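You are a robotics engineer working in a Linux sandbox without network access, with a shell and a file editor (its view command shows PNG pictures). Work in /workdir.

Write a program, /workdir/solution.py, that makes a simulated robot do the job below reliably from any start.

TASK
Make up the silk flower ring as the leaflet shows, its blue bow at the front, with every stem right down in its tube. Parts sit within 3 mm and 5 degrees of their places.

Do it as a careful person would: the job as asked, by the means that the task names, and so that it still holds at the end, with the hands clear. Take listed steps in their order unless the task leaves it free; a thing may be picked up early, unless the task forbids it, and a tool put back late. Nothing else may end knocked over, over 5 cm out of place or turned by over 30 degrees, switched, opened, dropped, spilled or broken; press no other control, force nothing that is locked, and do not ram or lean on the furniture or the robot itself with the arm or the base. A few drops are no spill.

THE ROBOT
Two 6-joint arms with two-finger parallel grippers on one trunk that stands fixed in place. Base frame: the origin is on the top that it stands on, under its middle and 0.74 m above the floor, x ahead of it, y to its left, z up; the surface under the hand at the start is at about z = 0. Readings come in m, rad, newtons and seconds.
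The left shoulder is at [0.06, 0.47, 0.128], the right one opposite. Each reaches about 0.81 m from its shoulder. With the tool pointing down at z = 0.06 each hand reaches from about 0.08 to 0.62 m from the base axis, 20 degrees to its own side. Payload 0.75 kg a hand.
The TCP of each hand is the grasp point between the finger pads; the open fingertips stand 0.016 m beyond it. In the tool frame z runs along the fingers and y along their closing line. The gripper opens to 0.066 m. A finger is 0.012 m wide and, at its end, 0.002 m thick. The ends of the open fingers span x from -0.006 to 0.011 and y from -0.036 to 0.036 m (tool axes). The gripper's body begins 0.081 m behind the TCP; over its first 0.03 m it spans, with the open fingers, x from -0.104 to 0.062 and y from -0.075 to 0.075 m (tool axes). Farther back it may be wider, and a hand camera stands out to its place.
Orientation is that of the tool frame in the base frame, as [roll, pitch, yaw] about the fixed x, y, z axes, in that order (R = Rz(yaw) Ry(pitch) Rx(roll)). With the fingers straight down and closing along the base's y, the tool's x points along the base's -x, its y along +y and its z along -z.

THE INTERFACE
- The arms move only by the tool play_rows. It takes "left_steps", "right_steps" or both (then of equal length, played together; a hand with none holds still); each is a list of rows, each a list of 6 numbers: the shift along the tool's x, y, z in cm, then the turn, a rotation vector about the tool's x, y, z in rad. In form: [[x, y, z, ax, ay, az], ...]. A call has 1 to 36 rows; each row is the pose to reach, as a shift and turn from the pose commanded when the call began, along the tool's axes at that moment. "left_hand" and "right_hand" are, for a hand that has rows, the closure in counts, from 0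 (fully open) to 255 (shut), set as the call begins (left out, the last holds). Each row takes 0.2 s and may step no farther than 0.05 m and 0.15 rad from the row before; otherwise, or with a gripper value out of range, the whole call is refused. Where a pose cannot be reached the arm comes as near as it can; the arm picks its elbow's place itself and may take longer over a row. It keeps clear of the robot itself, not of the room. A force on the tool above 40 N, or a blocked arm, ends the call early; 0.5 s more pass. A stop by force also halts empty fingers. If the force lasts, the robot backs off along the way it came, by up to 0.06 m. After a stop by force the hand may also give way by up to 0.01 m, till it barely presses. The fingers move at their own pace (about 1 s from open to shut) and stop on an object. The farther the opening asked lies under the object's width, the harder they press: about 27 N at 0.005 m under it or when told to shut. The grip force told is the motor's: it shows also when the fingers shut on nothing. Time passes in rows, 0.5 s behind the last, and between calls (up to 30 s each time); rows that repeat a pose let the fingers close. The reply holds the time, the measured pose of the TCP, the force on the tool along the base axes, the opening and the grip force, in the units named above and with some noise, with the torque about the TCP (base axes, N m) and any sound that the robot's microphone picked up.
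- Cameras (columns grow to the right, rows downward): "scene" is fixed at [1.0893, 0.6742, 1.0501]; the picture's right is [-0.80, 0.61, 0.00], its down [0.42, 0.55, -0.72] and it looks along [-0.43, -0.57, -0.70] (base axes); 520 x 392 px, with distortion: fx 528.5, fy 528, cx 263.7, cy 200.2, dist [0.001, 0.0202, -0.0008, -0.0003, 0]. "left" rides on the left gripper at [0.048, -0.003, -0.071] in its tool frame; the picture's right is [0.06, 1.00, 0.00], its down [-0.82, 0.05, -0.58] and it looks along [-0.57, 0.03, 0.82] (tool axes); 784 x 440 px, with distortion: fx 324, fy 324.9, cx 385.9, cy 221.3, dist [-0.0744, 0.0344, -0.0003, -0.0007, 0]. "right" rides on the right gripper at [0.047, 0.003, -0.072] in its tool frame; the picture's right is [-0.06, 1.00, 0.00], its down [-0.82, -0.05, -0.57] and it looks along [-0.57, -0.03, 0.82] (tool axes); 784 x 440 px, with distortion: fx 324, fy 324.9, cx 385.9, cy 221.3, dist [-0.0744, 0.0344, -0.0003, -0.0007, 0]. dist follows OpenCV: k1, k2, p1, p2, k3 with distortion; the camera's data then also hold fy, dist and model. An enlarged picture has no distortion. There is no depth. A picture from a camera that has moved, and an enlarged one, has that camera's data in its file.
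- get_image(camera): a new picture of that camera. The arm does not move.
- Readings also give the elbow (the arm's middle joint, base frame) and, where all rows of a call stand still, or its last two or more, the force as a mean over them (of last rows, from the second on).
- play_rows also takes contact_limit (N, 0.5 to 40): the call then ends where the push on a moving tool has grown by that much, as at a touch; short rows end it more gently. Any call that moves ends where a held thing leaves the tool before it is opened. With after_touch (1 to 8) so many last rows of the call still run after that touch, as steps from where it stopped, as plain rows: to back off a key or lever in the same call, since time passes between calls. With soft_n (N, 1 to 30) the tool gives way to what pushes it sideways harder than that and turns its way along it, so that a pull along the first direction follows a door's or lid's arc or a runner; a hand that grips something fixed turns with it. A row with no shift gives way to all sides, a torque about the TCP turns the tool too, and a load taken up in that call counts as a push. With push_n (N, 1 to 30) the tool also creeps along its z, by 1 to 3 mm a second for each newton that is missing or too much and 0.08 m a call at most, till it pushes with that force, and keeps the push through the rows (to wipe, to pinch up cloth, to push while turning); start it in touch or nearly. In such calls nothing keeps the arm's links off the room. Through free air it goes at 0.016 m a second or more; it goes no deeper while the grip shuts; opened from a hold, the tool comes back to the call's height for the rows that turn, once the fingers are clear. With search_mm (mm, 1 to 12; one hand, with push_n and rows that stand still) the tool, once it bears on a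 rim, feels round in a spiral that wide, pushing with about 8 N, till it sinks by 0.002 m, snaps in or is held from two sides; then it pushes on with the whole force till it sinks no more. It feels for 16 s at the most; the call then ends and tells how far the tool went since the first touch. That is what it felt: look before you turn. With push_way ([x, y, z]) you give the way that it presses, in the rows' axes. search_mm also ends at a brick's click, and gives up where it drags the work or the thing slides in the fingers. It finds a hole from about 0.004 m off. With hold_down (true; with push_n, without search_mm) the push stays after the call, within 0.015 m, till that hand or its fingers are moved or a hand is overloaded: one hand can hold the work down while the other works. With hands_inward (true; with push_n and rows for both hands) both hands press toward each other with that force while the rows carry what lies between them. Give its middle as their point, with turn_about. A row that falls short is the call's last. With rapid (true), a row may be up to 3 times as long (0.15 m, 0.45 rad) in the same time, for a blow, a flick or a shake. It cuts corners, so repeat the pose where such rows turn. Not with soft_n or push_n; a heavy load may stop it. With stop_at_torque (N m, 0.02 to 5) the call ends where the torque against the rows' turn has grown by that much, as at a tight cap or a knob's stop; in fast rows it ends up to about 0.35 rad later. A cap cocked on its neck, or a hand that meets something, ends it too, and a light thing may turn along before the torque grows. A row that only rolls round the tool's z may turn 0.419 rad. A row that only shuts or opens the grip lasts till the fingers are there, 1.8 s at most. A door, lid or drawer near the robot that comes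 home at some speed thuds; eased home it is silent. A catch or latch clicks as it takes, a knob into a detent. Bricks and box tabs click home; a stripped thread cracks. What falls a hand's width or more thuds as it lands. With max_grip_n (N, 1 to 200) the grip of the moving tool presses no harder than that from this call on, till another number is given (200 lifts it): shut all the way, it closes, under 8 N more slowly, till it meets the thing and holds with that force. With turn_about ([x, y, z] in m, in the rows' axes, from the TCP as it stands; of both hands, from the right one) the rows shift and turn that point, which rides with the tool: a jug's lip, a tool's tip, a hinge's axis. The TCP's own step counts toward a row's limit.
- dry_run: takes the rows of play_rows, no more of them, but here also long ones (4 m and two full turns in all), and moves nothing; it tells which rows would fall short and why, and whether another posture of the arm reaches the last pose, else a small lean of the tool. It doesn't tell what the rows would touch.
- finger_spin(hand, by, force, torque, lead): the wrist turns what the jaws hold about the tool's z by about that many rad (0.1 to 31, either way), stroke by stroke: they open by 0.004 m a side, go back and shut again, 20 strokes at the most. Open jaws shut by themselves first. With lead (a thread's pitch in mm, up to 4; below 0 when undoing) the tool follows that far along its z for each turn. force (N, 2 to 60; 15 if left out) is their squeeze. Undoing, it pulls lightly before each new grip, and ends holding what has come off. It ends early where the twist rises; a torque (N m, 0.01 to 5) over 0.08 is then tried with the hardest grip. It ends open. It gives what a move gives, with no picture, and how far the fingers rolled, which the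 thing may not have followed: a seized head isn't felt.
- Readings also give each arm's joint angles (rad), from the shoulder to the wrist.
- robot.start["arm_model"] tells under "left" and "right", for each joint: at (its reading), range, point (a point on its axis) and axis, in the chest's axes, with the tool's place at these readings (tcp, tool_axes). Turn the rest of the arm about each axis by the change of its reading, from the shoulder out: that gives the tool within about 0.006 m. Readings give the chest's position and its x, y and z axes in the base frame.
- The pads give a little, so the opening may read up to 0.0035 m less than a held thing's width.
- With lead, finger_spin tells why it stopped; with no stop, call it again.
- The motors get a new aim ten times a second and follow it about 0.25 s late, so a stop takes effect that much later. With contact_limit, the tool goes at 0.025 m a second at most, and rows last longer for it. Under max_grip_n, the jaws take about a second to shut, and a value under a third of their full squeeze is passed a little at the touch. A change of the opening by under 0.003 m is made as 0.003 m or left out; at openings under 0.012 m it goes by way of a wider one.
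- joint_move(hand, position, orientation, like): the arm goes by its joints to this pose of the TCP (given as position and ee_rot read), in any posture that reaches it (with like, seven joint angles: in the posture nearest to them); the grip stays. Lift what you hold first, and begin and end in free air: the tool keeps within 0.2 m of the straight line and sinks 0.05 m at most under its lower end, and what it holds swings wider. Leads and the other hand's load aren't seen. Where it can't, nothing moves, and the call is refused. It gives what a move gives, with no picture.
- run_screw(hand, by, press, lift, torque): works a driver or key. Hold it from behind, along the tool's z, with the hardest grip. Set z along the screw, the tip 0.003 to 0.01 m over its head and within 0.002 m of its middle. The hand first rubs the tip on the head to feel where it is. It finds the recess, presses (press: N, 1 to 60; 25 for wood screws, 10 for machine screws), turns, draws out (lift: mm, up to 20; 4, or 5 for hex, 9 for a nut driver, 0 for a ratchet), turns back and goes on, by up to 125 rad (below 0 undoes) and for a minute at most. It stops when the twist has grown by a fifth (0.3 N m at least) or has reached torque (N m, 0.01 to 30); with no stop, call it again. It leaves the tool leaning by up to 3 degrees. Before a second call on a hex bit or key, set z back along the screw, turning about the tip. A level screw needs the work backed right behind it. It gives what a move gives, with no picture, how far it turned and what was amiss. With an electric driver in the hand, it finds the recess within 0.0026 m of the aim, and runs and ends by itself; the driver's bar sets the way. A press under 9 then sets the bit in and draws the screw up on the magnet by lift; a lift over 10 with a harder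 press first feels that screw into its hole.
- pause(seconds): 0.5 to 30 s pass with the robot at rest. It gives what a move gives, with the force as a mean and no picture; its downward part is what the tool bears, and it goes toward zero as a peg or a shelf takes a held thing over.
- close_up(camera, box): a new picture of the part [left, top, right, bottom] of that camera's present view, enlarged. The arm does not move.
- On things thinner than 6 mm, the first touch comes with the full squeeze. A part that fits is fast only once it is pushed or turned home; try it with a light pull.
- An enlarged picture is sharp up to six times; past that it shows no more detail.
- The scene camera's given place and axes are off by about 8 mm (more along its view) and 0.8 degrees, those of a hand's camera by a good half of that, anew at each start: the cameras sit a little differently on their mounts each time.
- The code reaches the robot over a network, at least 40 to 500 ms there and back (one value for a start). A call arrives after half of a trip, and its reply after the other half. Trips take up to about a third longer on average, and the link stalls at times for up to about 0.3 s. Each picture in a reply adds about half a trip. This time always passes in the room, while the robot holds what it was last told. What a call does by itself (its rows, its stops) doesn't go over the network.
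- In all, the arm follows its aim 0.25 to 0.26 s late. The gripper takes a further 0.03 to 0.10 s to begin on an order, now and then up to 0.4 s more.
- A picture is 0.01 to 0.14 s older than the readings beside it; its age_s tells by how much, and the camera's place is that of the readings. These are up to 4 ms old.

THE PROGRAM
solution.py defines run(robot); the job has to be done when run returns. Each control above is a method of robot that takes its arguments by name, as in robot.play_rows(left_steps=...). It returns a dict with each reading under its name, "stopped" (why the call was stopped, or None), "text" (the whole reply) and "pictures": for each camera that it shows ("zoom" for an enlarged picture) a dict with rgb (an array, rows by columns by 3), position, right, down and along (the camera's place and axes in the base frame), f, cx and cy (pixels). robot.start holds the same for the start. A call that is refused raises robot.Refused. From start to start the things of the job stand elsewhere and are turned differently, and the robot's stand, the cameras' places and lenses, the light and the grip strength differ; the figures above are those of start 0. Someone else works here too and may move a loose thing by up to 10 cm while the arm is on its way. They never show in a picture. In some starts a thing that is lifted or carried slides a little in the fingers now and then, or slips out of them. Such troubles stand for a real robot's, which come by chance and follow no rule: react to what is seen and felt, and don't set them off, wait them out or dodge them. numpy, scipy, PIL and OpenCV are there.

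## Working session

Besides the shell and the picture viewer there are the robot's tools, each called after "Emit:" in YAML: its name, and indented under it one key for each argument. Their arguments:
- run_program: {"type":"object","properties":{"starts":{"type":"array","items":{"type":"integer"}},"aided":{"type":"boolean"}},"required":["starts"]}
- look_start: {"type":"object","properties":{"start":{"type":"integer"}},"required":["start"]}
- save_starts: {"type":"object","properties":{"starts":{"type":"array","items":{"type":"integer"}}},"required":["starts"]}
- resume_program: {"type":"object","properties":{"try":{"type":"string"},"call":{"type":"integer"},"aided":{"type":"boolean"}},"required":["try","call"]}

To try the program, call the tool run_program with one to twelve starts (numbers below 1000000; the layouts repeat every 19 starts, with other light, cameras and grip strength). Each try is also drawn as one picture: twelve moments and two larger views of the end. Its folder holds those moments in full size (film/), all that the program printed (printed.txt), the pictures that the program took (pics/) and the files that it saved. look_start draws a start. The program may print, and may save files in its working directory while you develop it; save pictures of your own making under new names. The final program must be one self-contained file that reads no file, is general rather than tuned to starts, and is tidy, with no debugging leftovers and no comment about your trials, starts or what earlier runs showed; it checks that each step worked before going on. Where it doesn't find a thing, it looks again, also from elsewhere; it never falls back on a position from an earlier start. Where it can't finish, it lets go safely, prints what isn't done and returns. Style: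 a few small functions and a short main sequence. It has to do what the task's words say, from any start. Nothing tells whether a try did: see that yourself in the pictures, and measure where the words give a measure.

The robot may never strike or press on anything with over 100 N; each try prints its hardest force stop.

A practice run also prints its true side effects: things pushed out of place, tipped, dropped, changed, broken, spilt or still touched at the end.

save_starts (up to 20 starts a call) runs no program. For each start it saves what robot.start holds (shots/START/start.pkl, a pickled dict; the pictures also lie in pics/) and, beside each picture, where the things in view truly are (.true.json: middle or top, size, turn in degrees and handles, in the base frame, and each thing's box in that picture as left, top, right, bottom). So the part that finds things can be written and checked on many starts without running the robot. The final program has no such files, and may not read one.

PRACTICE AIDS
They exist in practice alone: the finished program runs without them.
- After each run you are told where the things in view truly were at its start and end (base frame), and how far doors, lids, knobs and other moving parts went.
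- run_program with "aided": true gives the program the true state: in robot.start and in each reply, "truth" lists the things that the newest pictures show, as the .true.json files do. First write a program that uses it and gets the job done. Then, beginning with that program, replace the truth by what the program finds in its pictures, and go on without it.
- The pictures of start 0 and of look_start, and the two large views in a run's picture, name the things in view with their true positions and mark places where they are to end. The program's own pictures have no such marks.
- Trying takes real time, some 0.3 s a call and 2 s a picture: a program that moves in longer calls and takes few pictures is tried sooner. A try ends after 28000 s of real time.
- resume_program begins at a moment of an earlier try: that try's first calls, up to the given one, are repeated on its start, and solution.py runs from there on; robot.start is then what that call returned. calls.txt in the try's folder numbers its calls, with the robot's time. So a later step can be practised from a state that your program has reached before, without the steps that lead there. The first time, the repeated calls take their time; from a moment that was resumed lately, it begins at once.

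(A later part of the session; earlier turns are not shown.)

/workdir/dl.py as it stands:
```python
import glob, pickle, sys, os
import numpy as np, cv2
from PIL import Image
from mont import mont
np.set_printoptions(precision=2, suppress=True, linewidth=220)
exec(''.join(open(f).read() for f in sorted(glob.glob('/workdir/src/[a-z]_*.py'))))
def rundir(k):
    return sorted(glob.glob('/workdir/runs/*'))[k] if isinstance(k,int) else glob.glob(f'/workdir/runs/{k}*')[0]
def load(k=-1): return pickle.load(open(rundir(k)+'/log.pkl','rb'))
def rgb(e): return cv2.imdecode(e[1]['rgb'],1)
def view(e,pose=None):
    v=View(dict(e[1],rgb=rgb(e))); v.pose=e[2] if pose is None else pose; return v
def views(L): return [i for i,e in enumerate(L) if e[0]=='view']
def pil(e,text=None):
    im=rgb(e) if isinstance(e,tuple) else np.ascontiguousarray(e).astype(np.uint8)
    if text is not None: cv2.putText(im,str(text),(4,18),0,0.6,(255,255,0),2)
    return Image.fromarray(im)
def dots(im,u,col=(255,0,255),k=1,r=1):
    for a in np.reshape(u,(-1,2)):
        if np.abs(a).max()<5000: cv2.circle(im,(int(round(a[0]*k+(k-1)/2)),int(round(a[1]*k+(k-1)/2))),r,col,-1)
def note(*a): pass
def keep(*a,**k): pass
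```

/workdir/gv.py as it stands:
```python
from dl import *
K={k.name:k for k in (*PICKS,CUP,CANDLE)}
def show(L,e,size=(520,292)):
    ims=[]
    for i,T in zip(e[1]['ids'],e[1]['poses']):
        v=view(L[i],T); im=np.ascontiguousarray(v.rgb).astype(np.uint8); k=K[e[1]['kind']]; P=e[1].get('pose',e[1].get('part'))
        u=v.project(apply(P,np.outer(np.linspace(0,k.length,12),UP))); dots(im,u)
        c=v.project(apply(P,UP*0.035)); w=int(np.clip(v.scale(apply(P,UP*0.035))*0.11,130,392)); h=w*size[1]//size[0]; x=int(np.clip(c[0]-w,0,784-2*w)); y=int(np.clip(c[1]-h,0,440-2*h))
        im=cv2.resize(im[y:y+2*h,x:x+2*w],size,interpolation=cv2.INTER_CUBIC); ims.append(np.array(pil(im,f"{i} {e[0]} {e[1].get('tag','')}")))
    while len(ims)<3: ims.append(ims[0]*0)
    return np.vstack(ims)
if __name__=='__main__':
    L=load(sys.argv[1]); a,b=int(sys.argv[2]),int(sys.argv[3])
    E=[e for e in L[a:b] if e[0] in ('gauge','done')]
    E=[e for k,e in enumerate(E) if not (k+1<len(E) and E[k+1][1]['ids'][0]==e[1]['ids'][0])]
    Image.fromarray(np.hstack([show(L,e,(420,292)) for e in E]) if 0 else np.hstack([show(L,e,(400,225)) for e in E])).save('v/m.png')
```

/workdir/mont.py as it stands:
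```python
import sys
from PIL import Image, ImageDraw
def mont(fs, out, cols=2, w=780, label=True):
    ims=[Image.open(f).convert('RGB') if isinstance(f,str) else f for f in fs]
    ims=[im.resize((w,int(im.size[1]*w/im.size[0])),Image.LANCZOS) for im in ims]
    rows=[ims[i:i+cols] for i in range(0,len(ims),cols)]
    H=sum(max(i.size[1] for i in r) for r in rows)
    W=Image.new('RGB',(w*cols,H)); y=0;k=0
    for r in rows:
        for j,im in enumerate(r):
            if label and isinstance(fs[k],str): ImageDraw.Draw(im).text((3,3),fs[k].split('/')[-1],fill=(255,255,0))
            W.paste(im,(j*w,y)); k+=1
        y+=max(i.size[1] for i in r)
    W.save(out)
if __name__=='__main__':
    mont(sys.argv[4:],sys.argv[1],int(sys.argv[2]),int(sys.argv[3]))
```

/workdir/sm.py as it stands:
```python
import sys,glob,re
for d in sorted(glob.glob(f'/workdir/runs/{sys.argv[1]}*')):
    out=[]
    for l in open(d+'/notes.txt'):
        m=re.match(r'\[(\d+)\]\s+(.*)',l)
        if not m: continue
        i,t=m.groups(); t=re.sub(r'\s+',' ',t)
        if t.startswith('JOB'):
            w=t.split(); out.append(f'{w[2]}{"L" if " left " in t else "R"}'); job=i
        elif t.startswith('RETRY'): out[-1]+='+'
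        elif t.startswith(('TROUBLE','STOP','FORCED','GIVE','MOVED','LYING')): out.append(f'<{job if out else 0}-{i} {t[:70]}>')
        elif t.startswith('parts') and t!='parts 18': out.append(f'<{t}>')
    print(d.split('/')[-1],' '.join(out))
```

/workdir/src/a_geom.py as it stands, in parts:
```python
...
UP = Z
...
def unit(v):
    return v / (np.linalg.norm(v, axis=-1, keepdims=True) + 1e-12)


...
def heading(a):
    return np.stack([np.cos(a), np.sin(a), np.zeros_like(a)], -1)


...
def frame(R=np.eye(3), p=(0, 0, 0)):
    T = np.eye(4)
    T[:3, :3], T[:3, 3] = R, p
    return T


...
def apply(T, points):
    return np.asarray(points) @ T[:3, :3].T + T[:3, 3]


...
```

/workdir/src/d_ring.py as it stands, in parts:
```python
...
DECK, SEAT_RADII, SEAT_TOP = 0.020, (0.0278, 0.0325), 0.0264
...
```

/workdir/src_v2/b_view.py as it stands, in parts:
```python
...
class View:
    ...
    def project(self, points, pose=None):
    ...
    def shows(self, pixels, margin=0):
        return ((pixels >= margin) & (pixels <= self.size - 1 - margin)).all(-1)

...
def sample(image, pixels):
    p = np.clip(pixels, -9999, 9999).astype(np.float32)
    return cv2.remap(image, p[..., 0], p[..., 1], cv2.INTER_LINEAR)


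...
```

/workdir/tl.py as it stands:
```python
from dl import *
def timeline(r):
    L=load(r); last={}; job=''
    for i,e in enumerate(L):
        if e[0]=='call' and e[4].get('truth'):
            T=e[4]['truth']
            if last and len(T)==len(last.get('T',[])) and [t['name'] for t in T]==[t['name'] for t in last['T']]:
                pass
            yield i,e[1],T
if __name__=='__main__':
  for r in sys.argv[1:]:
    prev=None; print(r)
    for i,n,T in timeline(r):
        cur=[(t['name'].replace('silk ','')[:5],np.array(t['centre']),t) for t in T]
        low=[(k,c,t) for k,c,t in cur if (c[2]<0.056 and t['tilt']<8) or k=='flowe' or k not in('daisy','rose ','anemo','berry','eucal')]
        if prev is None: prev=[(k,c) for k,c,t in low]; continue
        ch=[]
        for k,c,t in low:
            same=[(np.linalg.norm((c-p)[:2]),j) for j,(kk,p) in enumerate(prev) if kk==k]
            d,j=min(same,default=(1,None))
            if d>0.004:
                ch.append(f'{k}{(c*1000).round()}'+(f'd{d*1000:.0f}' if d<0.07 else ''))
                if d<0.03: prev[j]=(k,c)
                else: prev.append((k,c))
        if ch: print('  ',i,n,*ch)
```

Emit:
run_program:
  starts: [1008,2012,3010,4002,5004,6005]
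  aided: true

```text
start 1008: the program ran to its end; ended at 1681 s after 835 calls; force stops 0; side effects: none; picture: runs/014_start1008/film.png
truly, at the start (base frame, m): flower ring base middle [0.467, -0.048, 0.027], turned 100.0 degrees; silk daisy pick middle [0.485, -0.356, 0.05], turned 87.0 degrees; silk rose pick middle [0.516, 0.162, 0.054], turned 81.0 degrees; silk anemone pick middle [0.448, 0.329, 0.052], turned 81.0 degrees; silk rose pick middle [0.478, -0.433, 0.054], turned 87.0 degrees; silk daisy pick middle [0.399, -0.273, 0.05], turned 87.0 degrees; silk rose pick middle [0.437, 0.255, 0.054], turned 81.0 degrees; silk anemone pick middle [0.573, -0.357, 0.052], turned 87.0 degrees; silk rose pick middle [0.395, -0.351, 0.054], turned 87.0 degrees; eucalyptus sprig middle [0.423, 0.175, 0.054], turned 81.0 degrees; berry sprig middle [0.572, -0.436, 0.055], turned 87.0 degrees; eucalyptus sprig middle [0.388, -0.428, 0.054], turned 87.0 degrees; berry sprig middle [0.541, 0.316, 0.055], turned 81.0 degrees; eucalyptus sprig middle [0.359, 0.344, 0.054], turned 81.0 degrees; berry sprig middle [0.489, -0.278, 0.055], turned 87.0 degrees; eucalyptus sprig middle [0.524, 0.238, 0.054], turned 81.0 degrees
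truly, at the end (base frame, m): flower ring base middle [0.467, -0.048, 0.027], turned 100.0 degrees; silk daisy pick middle [0.393, -0.06, 0.061], turned 167.0 degrees; silk rose pick middle [0.508, 0.01, 0.065], turned 98.0 degrees; silk anemone pick middle [0.454, 0.023, 0.063], turned 111.0 degrees; silk rose pick middle [0.524, -0.092, 0.065], turned 119.0 degrees; silk daisy pick middle [0.537, -0.036, 0.061], turned 82.0 degrees; silk rose pick middle [0.404, -0.006, 0.065], turned 84.0 degrees; silk anemone pick middle [0.477, -0.121, 0.063], turned 99.0 degrees; silk rose pick middle [0.423, -0.107, 0.065], turned 95.0 degrees; eucalyptus sprig middle [0.426, 0.227, 0.023], turned -126.0 degrees; berry sprig middle [0.529, -0.151, 0.065], turned 105.0 degrees; eucalyptus sprig middle [0.582, -0.075, 0.064], turned 68.0 degrees; berry sprig middle [0.567, 0.015, 0.065], turned 114.0 degrees; eucalyptus sprig middle [0.364, 0.458, 0.02], turned 113.0 degrees; berry sprig middle [0.489, -0.278, 0.055], turned 87.0 degrees; eucalyptus sprig middle [0.492, 0.068, 0.064], turned 78.0 degrees
Looking again: the eucalyptus sprig does not go in
Looking again: the eucalyptus sprig does not go in
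Looking again: no eucalyptus sprig can be taken to its place
Looking again: no eucalyptus sprig can be taken to its place
Looking again: no eucalyptus sprig can be taken to its place
Looking again: no eucalyptus sprig can be taken to its place
Giving up: the eucalyptus sprig cannot be got into its place
Not in place: eucalyptus sprig (place 15), eucalyptus sprig (place 13), eucalyptus sprig (place 11), berry sprig (place 12), candle (place 17)

start 2012: the program ran to its end; ended at 957 s after 541 calls; force stops 0; side effects: none; picture: runs/014_start2012/film.png
truly, at the start (base frame, m): flower ring base middle [0.481, -0.052, 0.027], turned 100.0 degrees; silk daisy pick middle [0.475, -0.346, 0.05], turned 87.0 degrees; silk rose pick middle [0.547, 0.171, 0.054], turned 87.0 degrees; silk anemone pick middle [0.462, 0.33, 0.052], turned 87.0 degrees; silk rose pick middle [0.468, -0.423, 0.054], turned 87.0 degrees; silk daisy pick middle [0.389, -0.264, 0.05], turned 87.0 degrees; silk rose pick middle [0.459, 0.255, 0.054], turned 87.0 degrees; silk anemone pick middle [0.564, -0.347, 0.052], turned 87.0 degrees; silk rose pick middle [0.385, -0.342, 0.054], turned 87.0 degrees; eucalyptus sprig middle [0.453, 0.174, 0.054], turned 87.0 degrees; berry sprig middle [0.563, -0.426, 0.055], turned 87.0 degrees; eucalyptus sprig middle [0.378, -0.418, 0.054], turned 87.0 degrees; berry sprig middle [0.556, 0.327, 0.055], turned 87.0 degrees; eucalyptus sprig middle [0.372, 0.335, 0.054], turned 87.0 degrees; berry sprig middle [0.479, -0.269, 0.055], turned 87.0 degrees; eucalyptus sprig middle [0.547, 0.248, 0.054], turned 87.0 degrees
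truly, at the end (base frame, m): flower ring base middle [0.481, -0.052, 0.027], turned 100.0 degrees; silk daisy pick middle [0.406, -0.066, 0.061], turned 164.0 degrees; silk rose pick middle [0.521, 0.007, 0.065], turned 102.0 degrees; silk anemone pick middle [0.465, 0.019, 0.063], turned 118.0 degrees; silk rose pick middle [0.539, -0.094, 0.065], turned 130.0 degrees; silk daisy pick middle [0.551, -0.038, 0.061], turned 81.0 degrees; silk rose pick middle [0.418, -0.011, 0.065], turned 76.0 degrees; silk anemone pick middle [0.492, -0.124, 0.063], turned 97.0 degrees; silk rose pick middle [0.437, -0.112, 0.065], turned 93.0 degrees; eucalyptus sprig middle [0.503, 0.065, 0.064], turned 97.0 degrees; berry sprig middle [0.377, -0.118, 0.065], turned 151.0 degrees; eucalyptus sprig middle [0.596, -0.077, 0.064], turned 62.0 degrees; berry sprig middle [0.579, 0.014, 0.065], turned 108.0 degrees; eucalyptus sprig middle [0.361, -0.027, 0.064], turned 35.0 degrees; berry sprig middle [0.544, -0.154, 0.065], turned 65.0 degrees; eucalyptus sprig middle [0.453, -0.17, 0.064], turned -22.0 degrees
Looking again: the candle cup is not where it was seen
The flower ring is made up.

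start 3010: the program ran to its end; ended at 794 s after 491 calls; force stops 0; side effects: none; picture: runs/014_start3010/film.png
truly, at the start (base frame, m): flower ring base middle [0.457, -0.033, 0.027], turned 86.0 degrees; silk daisy pick middle [0.476, -0.356, 0.05], turned 92.0 degrees; silk rose pick middle [0.546, 0.169, 0.054], turned 86.0 degrees; silk anemone pick middle [0.462, 0.328, 0.052], turned 86.0 degrees; silk rose pick middle [0.476, -0.433, 0.054], turned 92.0 degrees; silk daisy pick middle [0.383, -0.281, 0.05], turned 92.0 degrees; silk rose pick middle [0.458, 0.254, 0.054], turned 86.0 degrees; silk anemone pick middle [0.564, -0.349, 0.052], turned 92.0 degrees; silk rose pick middle [0.386, -0.36, 0.054], turned 92.0 degrees; eucalyptus sprig middle [0.452, 0.173, 0.054], turned 86.0 degrees; berry sprig middle [0.57, -0.428, 0.055], turned 92.0 degrees; eucalyptus sprig middle [0.386, -0.436, 0.054], turned 92.0 degrees; berry sprig middle [0.556, 0.324, 0.055], turned 86.0 degrees; eucalyptus sprig middle [0.372, 0.334, 0.054], turned 86.0 degrees; berry sprig middle [0.473, -0.278, 0.055], turned 92.0 degrees; eucalyptus sprig middle [0.547, 0.245, 0.054], turned 86.0 degrees
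truly, at the end (base frame, m): flower ring base middle [0.457, -0.033, 0.027], turned 86.0 degrees; silk daisy pick middle [0.528, -0.037, 0.061], turned 136.0 degrees; silk rose pick middle [0.511, 0.014, 0.065], turned 102.0 degrees; silk anemone pick middle [0.46, 0.041, 0.063], turned 104.0 degrees; silk rose pick middle [0.504, -0.088, 0.065], turned 129.0 degrees; silk daisy pick middle [0.382, -0.028, 0.061], turned 146.0 degrees; silk rose pick middle [0.408, 0.021, 0.065], turned 78.0 degrees; silk anemone pick middle [0.451, -0.107, 0.063], turned 77.0 degrees; silk rose pick middle [0.4, -0.081, 0.065], turned 138.0 degrees; eucalyptus sprig middle [0.402, -0.141, 0.064], turned 107.0 degrees; berry sprig middle [0.494, -0.148, 0.065], turned 119.0 degrees; eucalyptus sprig middle [0.563, -0.086, 0.064], turned 142.0 degrees; berry sprig middle [0.569, 0.005, 0.065], turned 106.0 degrees; eucalyptus sprig middle [0.347, 0.02, 0.064], turned 27.0 degrees; berry sprig middle [0.34, -0.072, 0.065], turned 165.0 degrees; eucalyptus sprig middle [0.508, 0.075, 0.064], turned 83.0 degrees
The flower ring is made up.

start 4002: the program ran to its end; ended at 1209 s after 794 calls; force stops 0; side effects: none; picture: runs/014_start4002/film.png
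truly, at the start (base frame, m): flower ring base middle [0.479, -0.04, 0.027], turned 84.0 degrees; silk daisy pick middle [0.47, -0.356, 0.05], turned 79.0 degrees; silk rose pick middle [0.539, 0.163, 0.054], turned 88.0 degrees; silk anemone pick middle [0.451, 0.32, 0.052], turned 88.0 degrees; silk rose pick middle [0.453, -0.431, 0.054], turned 79.0 degrees; silk daisy pick middle [0.396, -0.262, 0.05], turned 79.0 degrees; silk rose pick middle [0.449, 0.245, 0.054], turned 88.0 degrees; silk anemone pick middle [0.558, -0.369, 0.052], turned 79.0 degrees; silk rose pick middle [0.382, -0.339, 0.054], turned 79.0 degrees; eucalyptus sprig middle [0.445, 0.164, 0.054], turned 88.0 degrees; berry sprig middle [0.546, -0.447, 0.055], turned 79.0 degrees; eucalyptus sprig middle [0.364, -0.414, 0.054], turned 79.0 degrees; berry sprig middle [0.545, 0.319, 0.055], turned 88.0 degrees; eucalyptus sprig middle [0.361, 0.323, 0.054], turned 88.0 degrees; berry sprig middle [0.485, -0.28, 0.055], turned 79.0 degrees; eucalyptus sprig middle [0.538, 0.239, 0.054], turned 88.0 degrees
truly, at the end (base frame, m): flower ring base middle [0.479, -0.04, 0.027], turned 84.0 degrees; silk daisy pick middle [0.404, -0.033, 0.061], turned 143.0 degrees; silk rose pick middle [0.532, 0.006, 0.065], turned 106.0 degrees; silk anemone pick middle [0.484, 0.033, 0.063], turned 107.0 degrees; silk rose pick middle [0.523, -0.096, 0.065], turned 111.0 degrees; silk daisy pick middle [0.548, -0.047, 0.061], turned 71.0 degrees; silk rose pick middle [0.431, 0.017, 0.065], turned 81.0 degrees; silk anemone pick middle [0.47, -0.113, 0.063], turned 78.0 degrees; silk rose pick middle [0.421, -0.085, 0.065], turned 101.0 degrees; eucalyptus sprig middle [0.37, 0.017, 0.064], turned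 53.0 degrees; berry sprig middle [0.511, -0.156, 0.065], turned 95.0 degrees; eucalyptus sprig middle [0.582, -0.096, 0.064], turned 44.0 degrees; berry sprig middle [0.592, -0.006, 0.065], turned 124.0 degrees; eucalyptus sprig middle [0.42, -0.146, 0.064], turned 98.0 degrees; berry sprig middle [0.36, -0.075, 0.065], turned 118.0 degrees; eucalyptus sprig middle [0.533, 0.066, 0.064], turned 87.0 degrees
Looking again: the candle does not go in
Looking again: the candle does not go in
Looking again: the candle does not go in
Looking again: stopped in row 6 (left hand): the held thing left the tool; the commanded pose is now the measured one
Looking again: the candle does not go in
Looking again: the candle does not go in
Giving up: the candle cannot be got into its place
Not in place: candle (place 17)

start 5004: the program ran to its end; ended at 1145 s after 691 calls; force stops 0; side effects: none; picture: runs/014_start5004/film.png
truly, at the start (base frame, m): flower ring base middle [0.49, -0.035, 0.027], turned 94.0 degrees; silk daisy pick middle [0.46, -0.359, 0.05], turned 89.0 degrees; silk rose pick middle [0.538, 0.18, 0.054], turned 95.0 degrees; silk anemone pick middle [0.431, 0.325, 0.052], turned 95.0 degrees; silk rose pick middle [0.455, -0.436, 0.054], turned 89.0 degrees; silk daisy pick middle [0.372, -0.279, 0.05], turned 89.0 degrees; silk rose pick middle [0.438, 0.251, 0.054], turned 95.0 degrees; silk anemone pick middle [0.548, -0.357, 0.052], turned 89.0 degrees; silk rose pick middle [0.37, -0.357, 0.054], turned 89.0 degrees; eucalyptus sprig middle [0.444, 0.17, 0.054], turned 95.0 degrees; berry sprig middle [0.549, -0.436, 0.055], turned 89.0 degrees; eucalyptus sprig middle [0.365, -0.434, 0.054], turned 89.0 degrees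; berry sprig middle [0.525, 0.335, 0.055], turned 95.0 degrees; eucalyptus sprig middle [0.341, 0.318, 0.054], turned 95.0 degrees; berry sprig middle [0.462, -0.281, 0.055], turned 89.0 degrees; eucalyptus sprig middle [0.527, 0.255, 0.054], turned 95.0 degrees
truly, at the end (base frame, m): flower ring base middle [0.49, -0.035, 0.027], turned 94.0 degrees; silk daisy pick middle [0.416, -0.04, 0.061], turned 169.0 degrees; silk rose pick middle [0.537, 0.02, 0.065], turned 98.0 degrees; silk anemone pick middle [0.483, 0.038, 0.063], turned 116.0 degrees; silk rose pick middle [0.543, -0.083, 0.065], turned 123.0 degrees; silk daisy pick middle [0.561, -0.03, 0.061], turned 69.0 degrees; silk rose pick middle [0.433, 0.013, 0.065], turned 75.0 degrees; silk anemone pick middle [0.493, -0.107, 0.063], turned 85.0 degrees; silk rose pick middle [0.441, -0.089, 0.065], turned 129.0 degrees; eucalyptus sprig middle [0.45, -0.149, 0.064], turned 0.0 degrees; berry sprig middle [0.542, -0.143, 0.065], turned 100.0 degrees; eucalyptus sprig middle [0.602, -0.073, 0.064], turned 57.0 degrees; berry sprig middle [0.596, 0.019, 0.065], turned 135.0 degrees; eucalyptus sprig middle [0.374, 0.003, 0.064], turned 56.0 degrees; berry sprig middle [0.38, -0.089, 0.065], turned 116.0 degrees; eucalyptus sprig middle [0.526, 0.079, 0.064], turned 96.0 degrees
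Looking again: the candle is not where it was seen
Looking again: the candle is not where it was seen
Looking again: the candle is not where it was seen
Looking again: the candle is not where it was seen
The flower ring is made up.

start 6005: the program ran to its end; ended at 1087 s after 576 calls; force stops 0; side effects: none; picture: runs/014_start6005/film.png
truly, at the start (base frame, m): flower ring base middle [0.467, -0.048, 0.027], turned 100.0 degrees; silk daisy pick middle [0.485, -0.356, 0.05], turned 87.0 degrees; silk rose pick middle [0.516, 0.162, 0.054], turned 81.0 degrees; silk anemone pick middle [0.448, 0.329, 0.052], turned 81.0 degrees; silk rose pick middle [0.478, -0.433, 0.054], turned 87.0 degrees; silk daisy pick middle [0.399, -0.273, 0.05], turned 87.0 degrees; silk rose pick middle [0.437, 0.255, 0.054], turned 81.0 degrees; silk anemone pick middle [0.573, -0.357, 0.052], turned 87.0 degrees; silk rose pick middle [0.395, -0.351, 0.054], turned 87.0 degrees; eucalyptus sprig middle [0.423, 0.175, 0.054], turned 81.0 degrees; berry sprig middle [0.572, -0.436, 0.055], turned 87.0 degrees; eucalyptus sprig middle [0.388, -0.428, 0.054], turned 87.0 degrees; berry sprig middle [0.541, 0.316, 0.055], turned 81.0 degrees; eucalyptus sprig middle [0.359, 0.344, 0.054], turned 81.0 degrees; berry sprig middle [0.489, -0.278, 0.055], turned 87.0 degrees; eucalyptus sprig middle [0.524, 0.238, 0.054], turned 81.0 degrees
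truly, at the end (base frame, m): flower ring base middle [0.467, -0.048, 0.027], turned 100.0 degrees; silk daisy pick middle [0.537, -0.037, 0.061], turned 129.0 degrees; silk rose pick middle [0.405, -0.007, 0.065], turned 76.0 degrees; silk anemone pick middle [0.454, 0.023, 0.063], turned 113.0 degrees; silk rose pick middle [0.523, -0.092, 0.065], turned 136.0 degrees; silk daisy pick middle [0.392, -0.06, 0.061], turned 153.0 degrees; silk rose pick middle [0.508, 0.012, 0.065], turned 81.0 degrees; silk anemone pick middle [0.478, -0.121, 0.063], turned 99.0 degrees; silk rose pick middle [0.424, -0.108, 0.065], turned 128.0 degrees; eucalyptus sprig middle [0.348, -0.022, 0.064], turned 34.0 degrees; berry sprig middle [0.529, -0.151, 0.065], turned 105.0 degrees; eucalyptus sprig middle [0.582, -0.075, 0.064], turned 85.0 degrees; berry sprig middle [0.567, 0.016, 0.065], turned 107.0 degrees; eucalyptus sprig middle [0.438, -0.166, 0.064], turned -40.0 degrees; berry sprig middle [0.362, -0.113, 0.065], turned 133.0 degrees; eucalyptus sprig middle [0.491, 0.068, 0.064], turned 76.0 degrees
The flower ring is made up.
```

```bash
cd /workdir; python3 sm.py 014; grep -h -E "calibrated|fit " runs/014*/notes.txt | tr '\n' '|'; python3 tl.py 014_start1008 014_start2012 014_start4002 014_start5004 014_start6005 014_start3010| cut -c1-200 | head -50
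```

```text
014_start1008 <parts 17> <parts 17> 16R 0R 7R 5R 6R 1L 3L 2L 4R 8L 15R 14R 9L 10L 11L+++++ <843-945 TROUBLE the eucalyptus sprig does not go in> <parts 15> <parts 16> <parts 16> 11L+++++ <1052-1164 TROUBLE the eucalyptus sprig does not go in> <parts 14> <parts 15> <parts 15> <1052-1271 TROUBLE no eucalyptus sprig can be taken to its place> <parts 14> <parts 15> <parts 15> <1052-1378 TROUBLE no eucalyptus sprig can be taken to its place> <parts 14> <parts 15> <parts 15> <1052-1485 TROUBLE no eucalyptus sprig can be taken to its place> <parts 14> <parts 15> <parts 15> <1052-1592 TROUBLE no eucalyptus sprig can be taken to its place> <parts 14> <parts 15> <parts 15> <1052-1699 GIVE UP the eucalyptus sprig cannot be got into its place>
014_start2012 16R <83-89 TROUBLE the candle cup is not where it was seen> 16R 0R 7R 5R 6R 1L 3L 2L 4R 8L 15R 14R 9L 10L 11L 13R 11L 12R 17L
014_start3010 16R 0R 7R 5R 6R 1L 3L 2L 4R 8L 15R 14R 9L 10L 13L 11L 12R 17L
014_start4002 16R 0R 7R 5R 6R 1L 3L 2L 4R 8L 15R 14R 9L 10L 13L 11L 12R 17L+++++ <898-993 TROUBLE the candle does not go in> 17L+++++ <1036-1130 TROUBLE the candle does not go in> 17L+++++ <1173-1269 TROUBLE the candle does not go in> 17L <1312-1321 STOP play_rows stopped in row 6 (left hand): the held thing left the t> <1312-1325 TROUBLE stopped in row 6 (left hand): the held thing left the tool; th> 17L+++++ <1368-1462 TROUBLE the candle does not go in> 17L+++++ <1505-1599 TROUBLE the candle does not go in> <1505-1642 GIVE UP the candle cannot be got into its place>
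014_start5004 16R 0R 7R 5R 6R 1L 3L 2L 4R 8L 15R 14R 9L 10L 11L 13R 11L 12R 17L <975-981 TROUBLE the candle is not where it was seen> <parts 17> <parts 17> 17L <1088-1094 TROUBLE the candle is not where it was seen> 17L <1137-1143 TROUBLE the candle is not where it was seen> <parts 17> <parts 17> 17L <1250-1256 TROUBLE the candle is not where it was seen> 17L
014_start6005 16R 0R 7R 5R 6R 1L 3L 2L+ 4R 8L 15R 14R 9L 10L 11L 13R 11L 12R 17L+ <parts 17>
[43] fit 6 0.14|[47] fit 7 0.27|[51] calibrated left 3 7|[75] fit 6 0.13|[79] fit 7 0.17|[83] calibrated right 4 7|[43] fit 6 0.28|[47] fit 7 0.28|[51] calibrated left 4 7|[75] fit 6 0.21|[79] fit 7 0.23|[83] calibrated right 4 7|[43] fit 6 0.22|[47] fit 7 0.3|[51] calibrated left 4 7|[75] fit 6 0.22|[79] fit 7 0.22|[83] calibrated right 4 7|[43] fit 6 0.16|[47] fit 7 0.19|[51] calibrated left 4 7|[75] fit 6 0.17|[79] fit 7 0.2|[83] calibrated right 4 7|[43] fit 6 0.19|[47] fit 7 0.23|[51] calibrated left 4 7|[75] fit 6 0.18|[79] fit 7 0.18|[83] calibrated right 4 7|[43] fit 6 0.2|[47] fit 7 0.24|[51] calibrated left 4 7|[75] fit 6 0.14|[79] fit 7 0.15|[83] calibrated right 4 7|014_start1008
   647 323 berry[347. 267.  55.]
   663 332 candl[465. -48.  35.]
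014_start2012
   143 73 daisy[ 471. -346.   50.]d4
014_start4002
014_start5004
014_start6005
014_start3010
```

```bash
cd /workdir; awk -F'[][]' '$2>=843 && $2<=1052' runs/014_start1008/notes.txt | sed 's/  */ /g' | cut -c1-200 | grep -v track; grep -c . runs/014_start1008/notes.txt;  python3 gv.py 014_start1008 843 945
```

```text
[843] reg 189 [-0.92 0.32 1.31] [-1.91 -0.87 0.75]
[843] TRUTH silk rose pick [ -6.71 -57.63 -0.63] 2 [0.019, 0.111] [0.467, -0.048, 0.027] 100.
[843] JOB 13 11 eucalyptus sprig left 20 0.43 [430.94 193.95 9.8 ]
[843] watch 13 0.3 [ 0.51 -0.37 0.21]
[849] shank [10] [-0.07 0.19 0. ] [-0.74 0.23 -0.58]
[851] width 39. [ 0.07 -0.97 -0.83 -0.07 2.79 -2.99]
[865] reg 94 [ 0.32 -1.47 -1.53] [-3.44 -0.45 1.9 ]
[868] reg 177 [-0.29 -0.55 -0.1 ] [ 0.2 -0.56 1.02]
[869] gauge 0.06 [21, 25] [ 6.38 3.39 0.24 38.5 -69.64 0. ] 39. [-2.7 4.4 -0.5]
[872] reg 88 [-0.5 0.42 -0.86] [-0.34 -0.23 2.44]
[873] gauge 0.06 [21, 25, 20] [ 6.87 3.39 0.49 40.82 -105.67 0. ] 39. [-2.7 4.4 -0.5]
[873] RETRY
[873] watch 12 0.22 [ 0.44 -0.32 0.21]
[881] reg 85 [-0.1 -1.42 -1.36] [-3.64 -0.51 3.58]
[884] reg 178 [-0.56 -0.2 0.21] [-0.3 -1.82 1.6 ]
[885] gauge 0.06 [22, 25] [ 5.41 3.55 0.3 35.54 -81.47 0. ] 39. [-3.3 7.2 -2.5]
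[888] reg 155 [-0.06 0.01 -0.16] [-0.5 0.24 0.61]
[889] gauge 0.06 [21, 25, 6] [ 5.36 3.52 0.32 35.24 -83.89 0. ] 39. [-3.3 7.2 -2.5]
[889] RETRY
[889] watch 11 0.18 [ 0.46 -0.38 0.21]
[897] reg 89 [ 0.4 -1.4 -0.98] [-6.07 0.21 2.98]
[900] reg 160 [-0.52 -0.42 -0.26] [-1.74 -1.21 2.21]
[901] gauge 0.06 [20, 25] [ 3.81 2.78 0.23 31.94 -69.92 0. ] 39. [ 4.3 -8.5 1.6]
[904] reg 143 [-0.31 -0.02 -0.6 ] [-1.05 -0.58 2.47]
[905] gauge 0.06 [20, 25, 7] [ 3.87 2.8 0.23 32.07 -69.87 0. ] 39. [ 4.3 -8.5 1.6]
[905] RETRY
[905] watch 10 0.14 [ 0.39 -0.32 0.29]
[913] reg 91 [-0.06 -1.42 -1.22] [-2.38 -0.32 3.13]
[916] reg 185 [-0.69 -0.08 0.24] [-3.26 -1.93 0.54]
[917] gauge 0.06 [21, 25] [ 7.31 3.51 0.34 36.23 -87.3 0. ] 39. [-1.5 2.4 -0.4]
[920] reg 199 [-0.17 -0.05 -0.22] [-0.1 0.45 0.89]
[921] gauge 0.06 [20, 25, 0] [ 7.21 3.48 0.31 35.43 -83.05 0. ] 39. [-1.5 2.4 -0.4]
[921] RETRY
[921] watch 9 0.09 [ 0.4 -0.39 0.29]
[929] reg 92 [ 0.42 -1.13 -1.06] [-5.3 1.34 3.56]
[932] reg 183 [-0.65 -0.13 0.37] [-2.39 -1.32 1.06]
[933] gauge 0.06 [20, 21] [ 2.51 2.67 0.09 30.54 -38.77 0. ] 39. [ 3.7 -9.3 0.9]
[936] reg 202 [-0.16 -0.08 -0.23] [-0.58 0.65 0.87]
[937] gauge 0.06 [21, 21, 25] [ 5.64 2.98 0.34 35.3 -87.65 0. ] 39. [ 3.7 -9.3 0.9]
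[937] RETRY
[937] watch 8 0.06 [ 0.35 -0.32 0.37]
[945] TROUBLE the eucalyptus sprig does not go in
[988] shown {4: 6, 0: 3, 7: 7, 1: 6, 3: 6, 5: 8, 6: 7, 2: 5, 8: 7, 14: 7, 10: 6, 9: 3, 15: 1, 16: np.int64(1)}
[988] parts 15
[1020] shown {4: 6, 0: 4, 7: 13, 1: 10, 3: 7, 5: 10, 6: 9, 2: 7, 8: 14, 14: 11, 10: 7, 9: 7, 15: 1, 16: np.int64(1)}
[1020] parts 16
[1052] shown {4: 8, 0: 5, 7: 19, 1: 13, 3: 13, 5: 16, 6: 14, 2: 11, 8: 20, 14: 17, 10: 11, 9: 10, 15: 1, 16: np.int64(3)}
[1052] parts 16
[1052] JOB 13 11 eucalyptus sprig left 20 0.43 [374.02 364.79 9.08]
[1052] watch 13 0.3 [ 0.51 -0.37 0.21]
432
```

View /workdir/v/m.png

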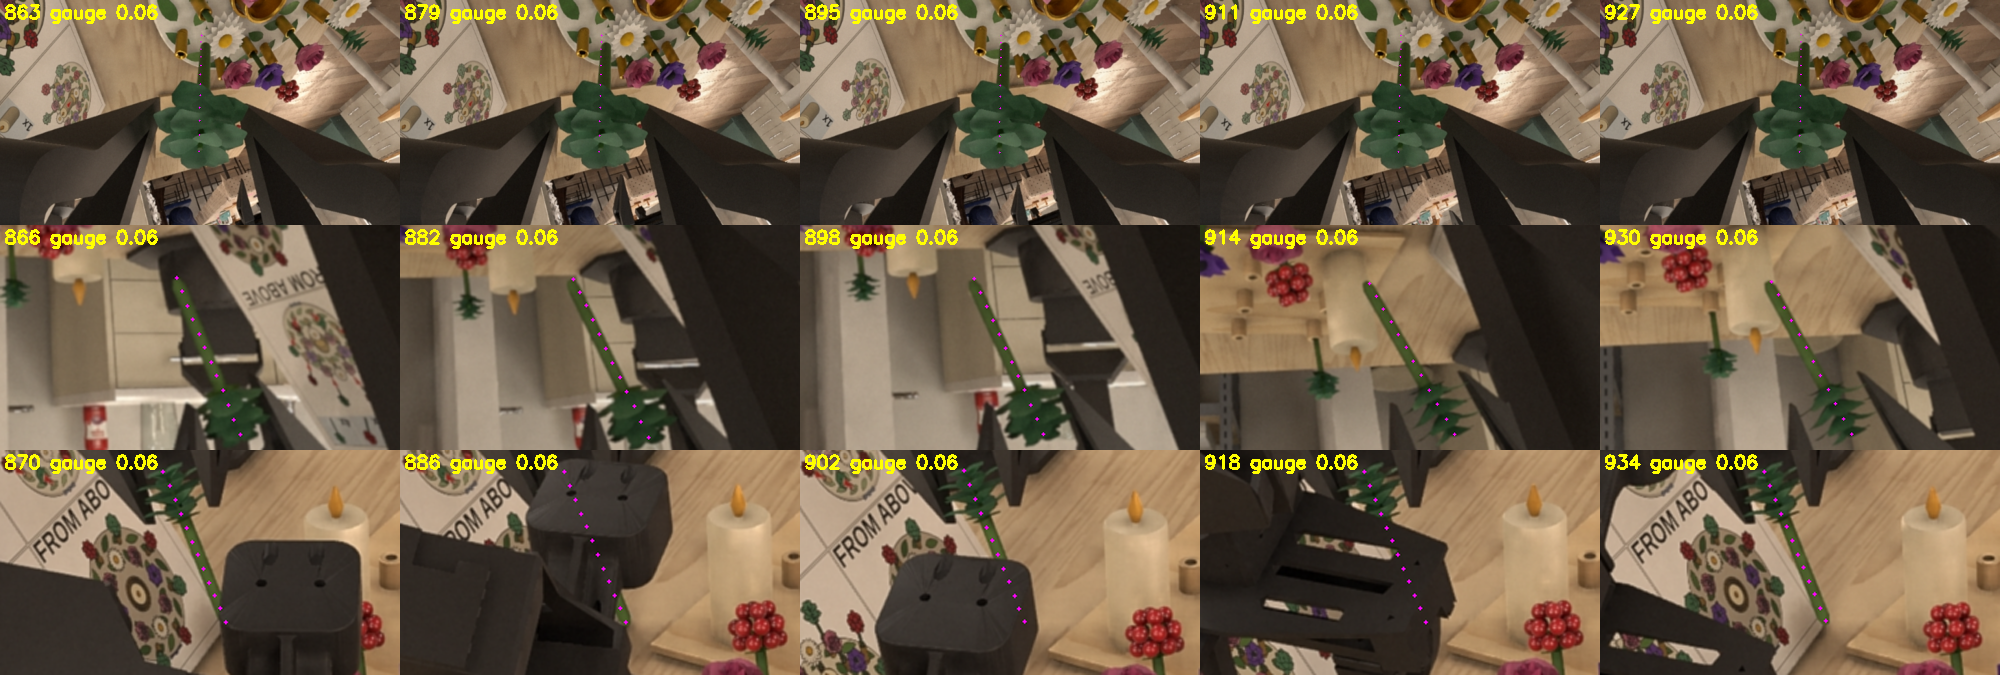

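```bash
cd /workdir; awk -F'[][]' '$2>=898 && $2<=995' runs/014_start4002/notes.txt | sed 's/  */ /g' | cut -c1-200 | grep -v -E "track|reg"; awk -F'[][]' '$2>=1312 && $2<=1325' runs/014_start4002/notes.txt | sed 's/  */ /g' | cut -c1-200; grep -A3 "JOB 17" runs/014_start5004/notes.txt | cut -c1-150;  grep -A3 "JOB 16" runs/014_start2012/notes.txt | cut -c1-150; python3 gv.py 014_start4002 898 995
```

```text
[898] TRUTH berry sprig [-2.25 -1.71 -0.63] 25 [0.015, 0.116] [0.479, -0.04, 0.027] 84.
[898] JOB 17 17 candle left 30 0.57 [372. 198.96 10.56]
[898] watch 13 0.27 [ 0.29 -0.35 0.29]
[904] shank [2] [-0.39 -1.14 0. ] [-1.41 -0.54 -1.05]
[906] width 42.2 [ 1.26 -1.22 -1.14 1.76 1.31 1.25]
[918] gauge 0.06 [0, 0] [0. 0. 0. 0. 0. 0.] 42.2 [-9.5 11.7 -5.9]
[922] gauge 0.06 [0, 0, 16] [ 0.68 0.57 0. 4.81 -4.19 0. ] 42.2 [-9.5 11.7 -5.9]
[922] RETRY
[922] watch 12 0.14 [ 0.29 -0.35 0.37]
[934] gauge 0.06 [0, 0] [0. 0. 0. 0. 0. 0.] 42.2 [ 10.4 -12.7 3. ]
[938] gauge 0.06 [0, 0, 11] [ 0.96 0.35 0. -3.49 2.88 0. ] 42.2 [ 10.4 -12.7 3. ]
[938] RETRY
[938] watch 11 0.07 [ 0.37 -0.31 0.37]
[950] gauge 0.06 [0, 0] [0. 0. 0. 0. 0. 0.] 42.2 [-5.6 7.5 -2.5]
[954] gauge 0.06 [0, 0, 14] [ 0.75 0.6 0. 5.1 -4.61 0. ] 42.2 [-5.6 7.5 -2.5]
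[954] RETRY
[954] watch 10 0.06 [ 0.37 -0.31 0.21]
[966] gauge 0.06 [0, 0] [0. 0. 0. 0. 0. 0.] 42.2 [ 13. -15.2 4. ]
[970] gauge 0.06 [0, 0, 11] [ 0.58 0.31 0. 0.4 -0.47 0. ] 42.2 [ 13. -15.2 4. ]
[970] RETRY
[970] watch 9 0.03 [ 0.37 -0.31 0.29]
[982] gauge 0.06 [0, 0] [0. 0. 0. 0. 0. 0.] 42.2 [-9.2 11.6 -6.9]
[986] gauge 0.06 [0, 0, 15] [ 0.59 0.33 0. 0.6 -0.64 0. ] 42.2 [-9.2 11.6 -6.9]
[986] RETRY
[986] watch 8 0.03 [ 0.22 -0.2 0.29]
[993] TROUBLE the candle does not go in
[1312] shown {4: 4, 0: 3, 7: 6, 1: 5, 5: 8, 3: 6, 6: 5, 2: 5, 12: 3, 8: 7, 14: 7, 10: 5, 11: 3, 9: 3, 13: 5, 15: 2, 16: np.int64(1)}
[1312] parts 18
[1312] JOB 17 17 candle left 30 0.57 [372.28 196.56 8.96]
[1312] watch 13 0.27 [ 0.29 -0.35 0.29]
[1318] shank [4] [-0.34 -0.83 0. ] [-0.44 -0.76 0.2 ]
[1321] width 41.8 [ 0.71 -1.39 -0.32 5.12 0.89 4.54]
[1321] STOP play_rows stopped in row 6 (left hand): the held thing left the tool; the commanded pose is now the measured one
[1325] TROUBLE stopped in row 6 (left hand): the held thing left the tool; the commanded pose is now the measured one
[975] JOB 17 17 candle left 30 0.54 [355.5  157.97   9.7 ]
[975]    watch 15 0.27 [ 0.35 -0.4   0.29]
[981]    shank [4] [-0.2  -0.27  0.  ] None
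[981] TROUBLE the candle is not where it was seen
--
[1088] JOB 17 17 candle left 30 0.54 [355.04 158.2    9.33]
[1088]    watch 15 0.27 [ 0.35 -0.4   0.29]
[1094]    shank [4] [-0.08 -0.14  0.  ] None
[1094] TROUBLE the candle is not where it was seen
--
[1137] JOB 17 17 candle left 30 0.54 [355.02 158.15   8.94]
[1137]    watch 15 0.27 [ 0.35 -0.4   0.29]
[1143]    shank [4] [-0.08 -0.11  0.  ] None
[1143] TROUBLE the candle is not where it was seen
--
[1250] JOB 17 17 candle left 30 0.54 [355.14 158.21   9.24]
[1250]    watch 15 0.27 [ 0.35 -0.4   0.29]
[1256]    shank [4] [-0.23 -0.3   0.  ] None
[1256] TROUBLE the candle is not where it was seen
--
[1299] JOB 17 17 candle left 30 0.54 [355.69 157.71   9.1 ]
[1299]    watch 15 0.27 [ 0.35 -0.4   0.29]
[1305]    shank [8] [-0.2  -0.33  0.  ] None
[1307]    width 42. [ 0.1   0.75 -0.83 -4.77 -2.26 -1.12]
[83] JOB 16 16 candle cup right 10 8.61 [ 568.53 -256.89    9.76]
[83]    watch 13 0.67 [0.34 0.33 0.21]
[89]    shank [0] [0. 0. 0.] None
[89] TROUBLE the candle cup is not where it was seen
--
[132] JOB 16 16 candle cup right 10 13.22 [ 525.58 -295.08   10.56]
[132]    watch 13 0.67 [0.34 0.33 0.21]
[138]    shank [29] [-0.17 -0.35  1.25] [ 1.14 -0.53  0.61]
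[143]    width 52.4 [ 0.09 -1.24  1.43  4.48  5.94 -5.17]
```

View /workdir/v/m.png

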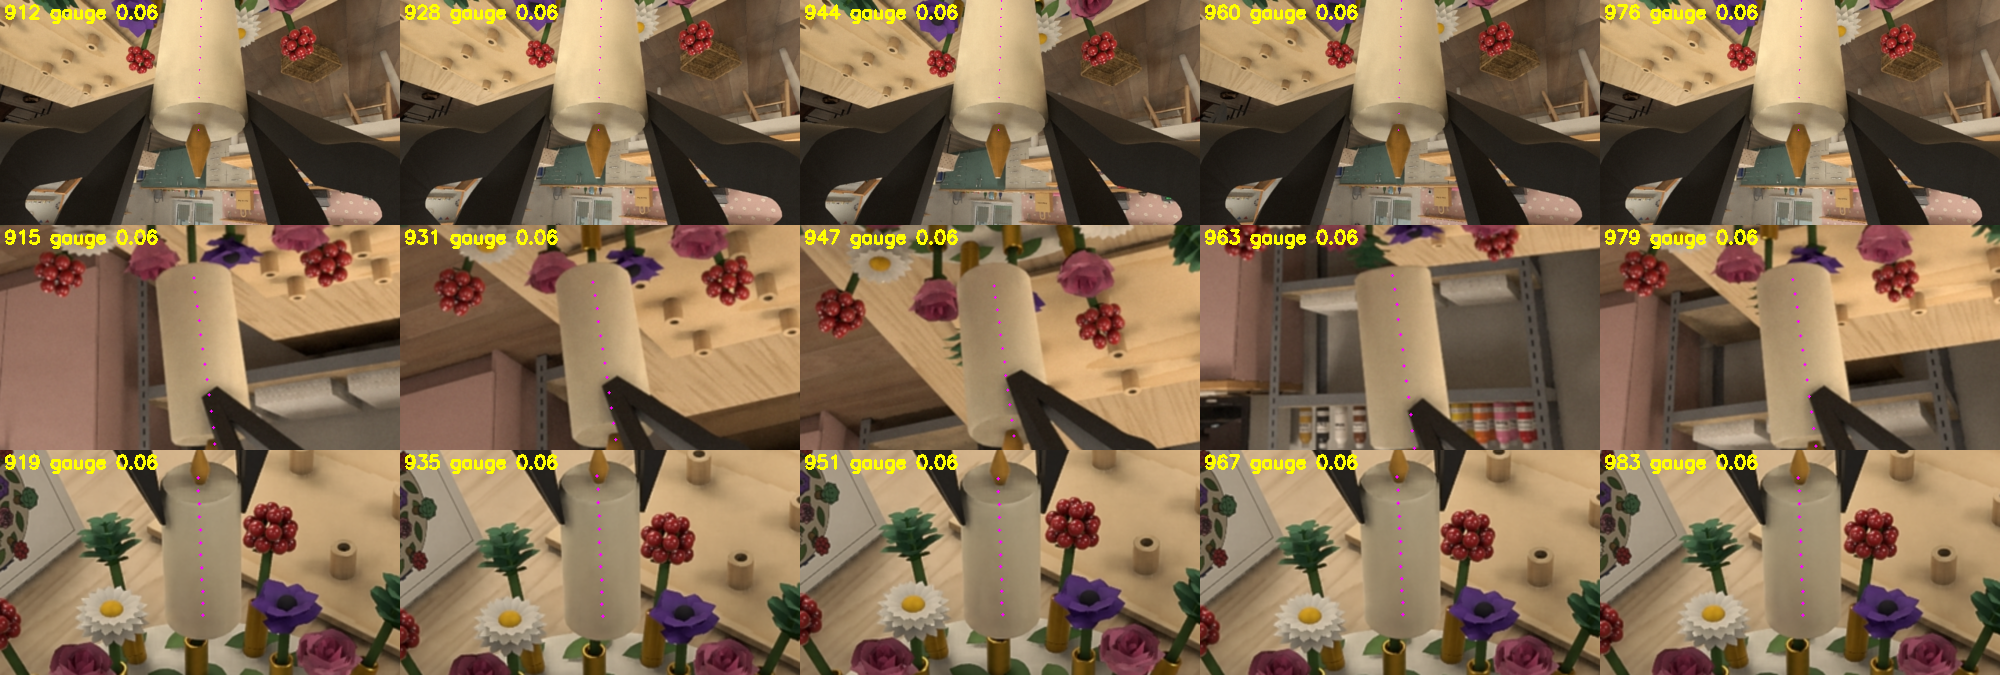

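```bash
cd /workdir; cat > wb1.py <<'E'
from dl import *
def chroma(c): c=c+4; return np.stack([np.log(c[...,0]/c[...,1]),np.log(c[...,2]/c[...,1])],-1)
DECKP=np.concatenate([heading(np.arange(48)*np.pi/24)*r+UP*DECK for r in (0.04,0.048,0.056,0.09,0.118)])
def ring_of(L):
    D=[e[1] for e in L if e[0]=='gauge' and e[1]['kind']=='candle cup']
    T=frame(p=D[-1]['pose'][:3,3]*[1,1,0]); return T
out={}
for r in sorted(glob.glob('runs/01[34]_*')):
    r=r.split('/')[-1]; L=pickle.load(open(f'runs/{r}/log.pkl','rb')); ring=ring_of(L); side={e[1]['id']:e[1]['side'] for e in L if e[0]=='look'}
    W={}
    for e in L[:84]:
        if e[0]=='look':
            v=view(L[e[1]['id']],e[1]['pose']); u=v.project(apply(ring,DECKP)); ok=v.shows(u,2)
            if ok.mean()>0.8:
                c=sample(v.rgb,u[ok][None])[0]; b=c.sum(1); c=c[b>=np.percentile(b,60)]
                W.setdefault(e[1]['side'],[]).append(np.r_[np.median(chroma(c),0),np.median(c[:,1])/100])
    Wm={k:np.median(w,0) for k,w in W.items()}
    C={}
    for e in L:
        if e[0]=='gauge' and e[1]['kind']=='candle':
            for i,T in zip(e[1]['ids'],e[1]['poses']):
                v=view(L[i],T); P=e[1]['pose']; sd=unit(np.cross(P[:3,2],P[:3,3]-v.eye))
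                pts=np.array([P[:3,3]+P[:3,2]*s+sd*t for s in (0.035,0.045,0.055) for t in (-0.012,0,0.012)])
                C.setdefault(side[i],[]).append(np.median(chroma(sample(v.rgb,v.project(pts)[None])[0]),0))
    print(r[2:].ljust(12),*[f"{k[0]} W{Wm[k]} sd{np.std(W[k],0)[:2].max():.2f} C-W{np.median(C[k],0)-Wm[k][:2] if k in C else ''}".ljust(52) for k in ('left','right','scene')])
E
python3 wb1.py
```

```text
3_start1     l W[ 0.08 -0.11  1.51] sd0.00 C-W[ 0.03 -0.08]       r W[ 0.08 -0.1   1.5 ] sd0.00 C-W[ 0.03 -0.04]       s W[ 0.08 -0.12  1.32] sd0.00 C-W                   
3_start11    l W[ 0.06 -0.11  1.76] sd0.00 C-W[ 0.03 -0.06]       r W[ 0.07 -0.13  1.98] sd0.00 C-W[ 0.05 -0.08]       s W[ 0.06 -0.12  1.87] sd0.00 C-W                   
3_start12    l W[ 0.07 -0.13  1.93] sd0.00 C-W[ 0.04 -0.08]       r W[ 0.07 -0.13  1.85] sd0.00 C-W[ 0.05 -0.08]       s W[ 0.05 -0.12  1.66] sd0.00 C-W                   
3_start2     l W[ 0.08 -0.1   1.71] sd0.00 C-W[ 0.03 -0.04]       r W[ 0.06 -0.09  1.71] sd0.00 C-W[ 0.03 -0.04]       s W[ 0.03 -0.06  1.74] sd0.00 C-W                   
3_start3     l W[ 0.03 -0.08  1.68] sd0.00 C-W[ 0.05 -0.09]       r W[ 0.02 -0.08  1.72] sd0.00 C-W[ 0.05 -0.07]       s W[ 0.1  -0.1   1.97] sd0.00 C-W                   
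3_start4     l W[ 0.02 -0.08  1.95] sd0.00 C-W[ 0.05 -0.08]       r W[ 0.02 -0.1   2.13] sd0.00 C-W[ 0.06 -0.09]       s W[ 0.03 -0.1   1.96] sd0.01 C-W                   
3_start5     l W[ 0.03 -0.11  1.69] sd0.00 C-W[ 0.04 -0.09]       r W[ 0.02 -0.12  1.73] sd0.00 C-W[ 0.05 -0.08]       s W[ 0.05 -0.13  1.57] sd0.01 C-W                   
3_start6     l W[ 0.08 -0.13  2.14] sd0.00 C-W[ 0.03 -0.05]       r W[ 0.06 -0.12  2.14] sd0.00 C-W[ 0.03 -0.04]       s W[ 0.03 -0.11  2.  ] sd0.01 C-W                   
3_start7     l W[ 0.05 -0.06  1.52] sd0.00 C-W[ 0.03 -0.08]       r W[-0.   -0.06  1.73] sd0.00 C-W[ 0.06 -0.1 ]       s W[-0.   -0.05  1.5 ] sd0.00 C-W                   
3_start8     l W[ 0.06 -0.12  1.75] sd0.00 C-W[ 0.04 -0.08]       r W[ 0.02 -0.1   1.76] sd0.00 C-W[ 0.05 -0.08]       s W[ 0.05 -0.11  1.49] sd0.00 C-W                   
4_start1008  l W[ 0.08 -0.15  1.49] sd0.00 C-W                    r W[ 0.09 -0.16  1.49] sd0.00 C-W                    s W[ 0.1  -0.17  1.49] sd0.00 C-W                   
4_start2012  l W[ 0.01 -0.07  1.99] sd0.00 C-W[ 0.05 -0.07]       r W[-0.01 -0.08  2.25] sd0.01 C-W[ 0.05 -0.07]       s W[-0.   -0.07  1.88] sd0.00 C-W                   
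4_start3010  l W[ 0.01 -0.08  1.38] sd0.00 C-W[ 0.05 -0.08]       r W[ 0.08 -0.11  1.55] sd0.01 C-W[ 0.02 -0.04]       s W[ 0.09 -0.13  1.41] sd0.00 C-W                   
4_start4002  l W[ 0.07 -0.17  1.91] sd0.00 C-W[ 0.06 -0.09]       r W[ 0.11 -0.19  1.8 ] sd0.00 C-W[ 0.04 -0.09]       s W[ 0.07 -0.15  1.7 ] sd0.00 C-W[ 0.04 -0.09]      
4_start5004  l W[ 0.1  -0.15  1.9 ] sd0.00 C-W[ 0.05 -0.09]       r W[ 0.08 -0.12  2.16] sd0.01 C-W[ 0.05 -0.07]       s W[ 0.08 -0.12  2.02] sd0.00 C-W[ 0.04 -0.07]      
4_start6005  l W[ 0.07 -0.1   1.52] sd0.00 C-W[ 0.05 -0.09]       r W[ 0.06 -0.1   1.55] sd0.00 C-W[ 0.04 -0.08]       s W[ 0.06 -0.1   1.5 ] sd0.00 C-W                   
```

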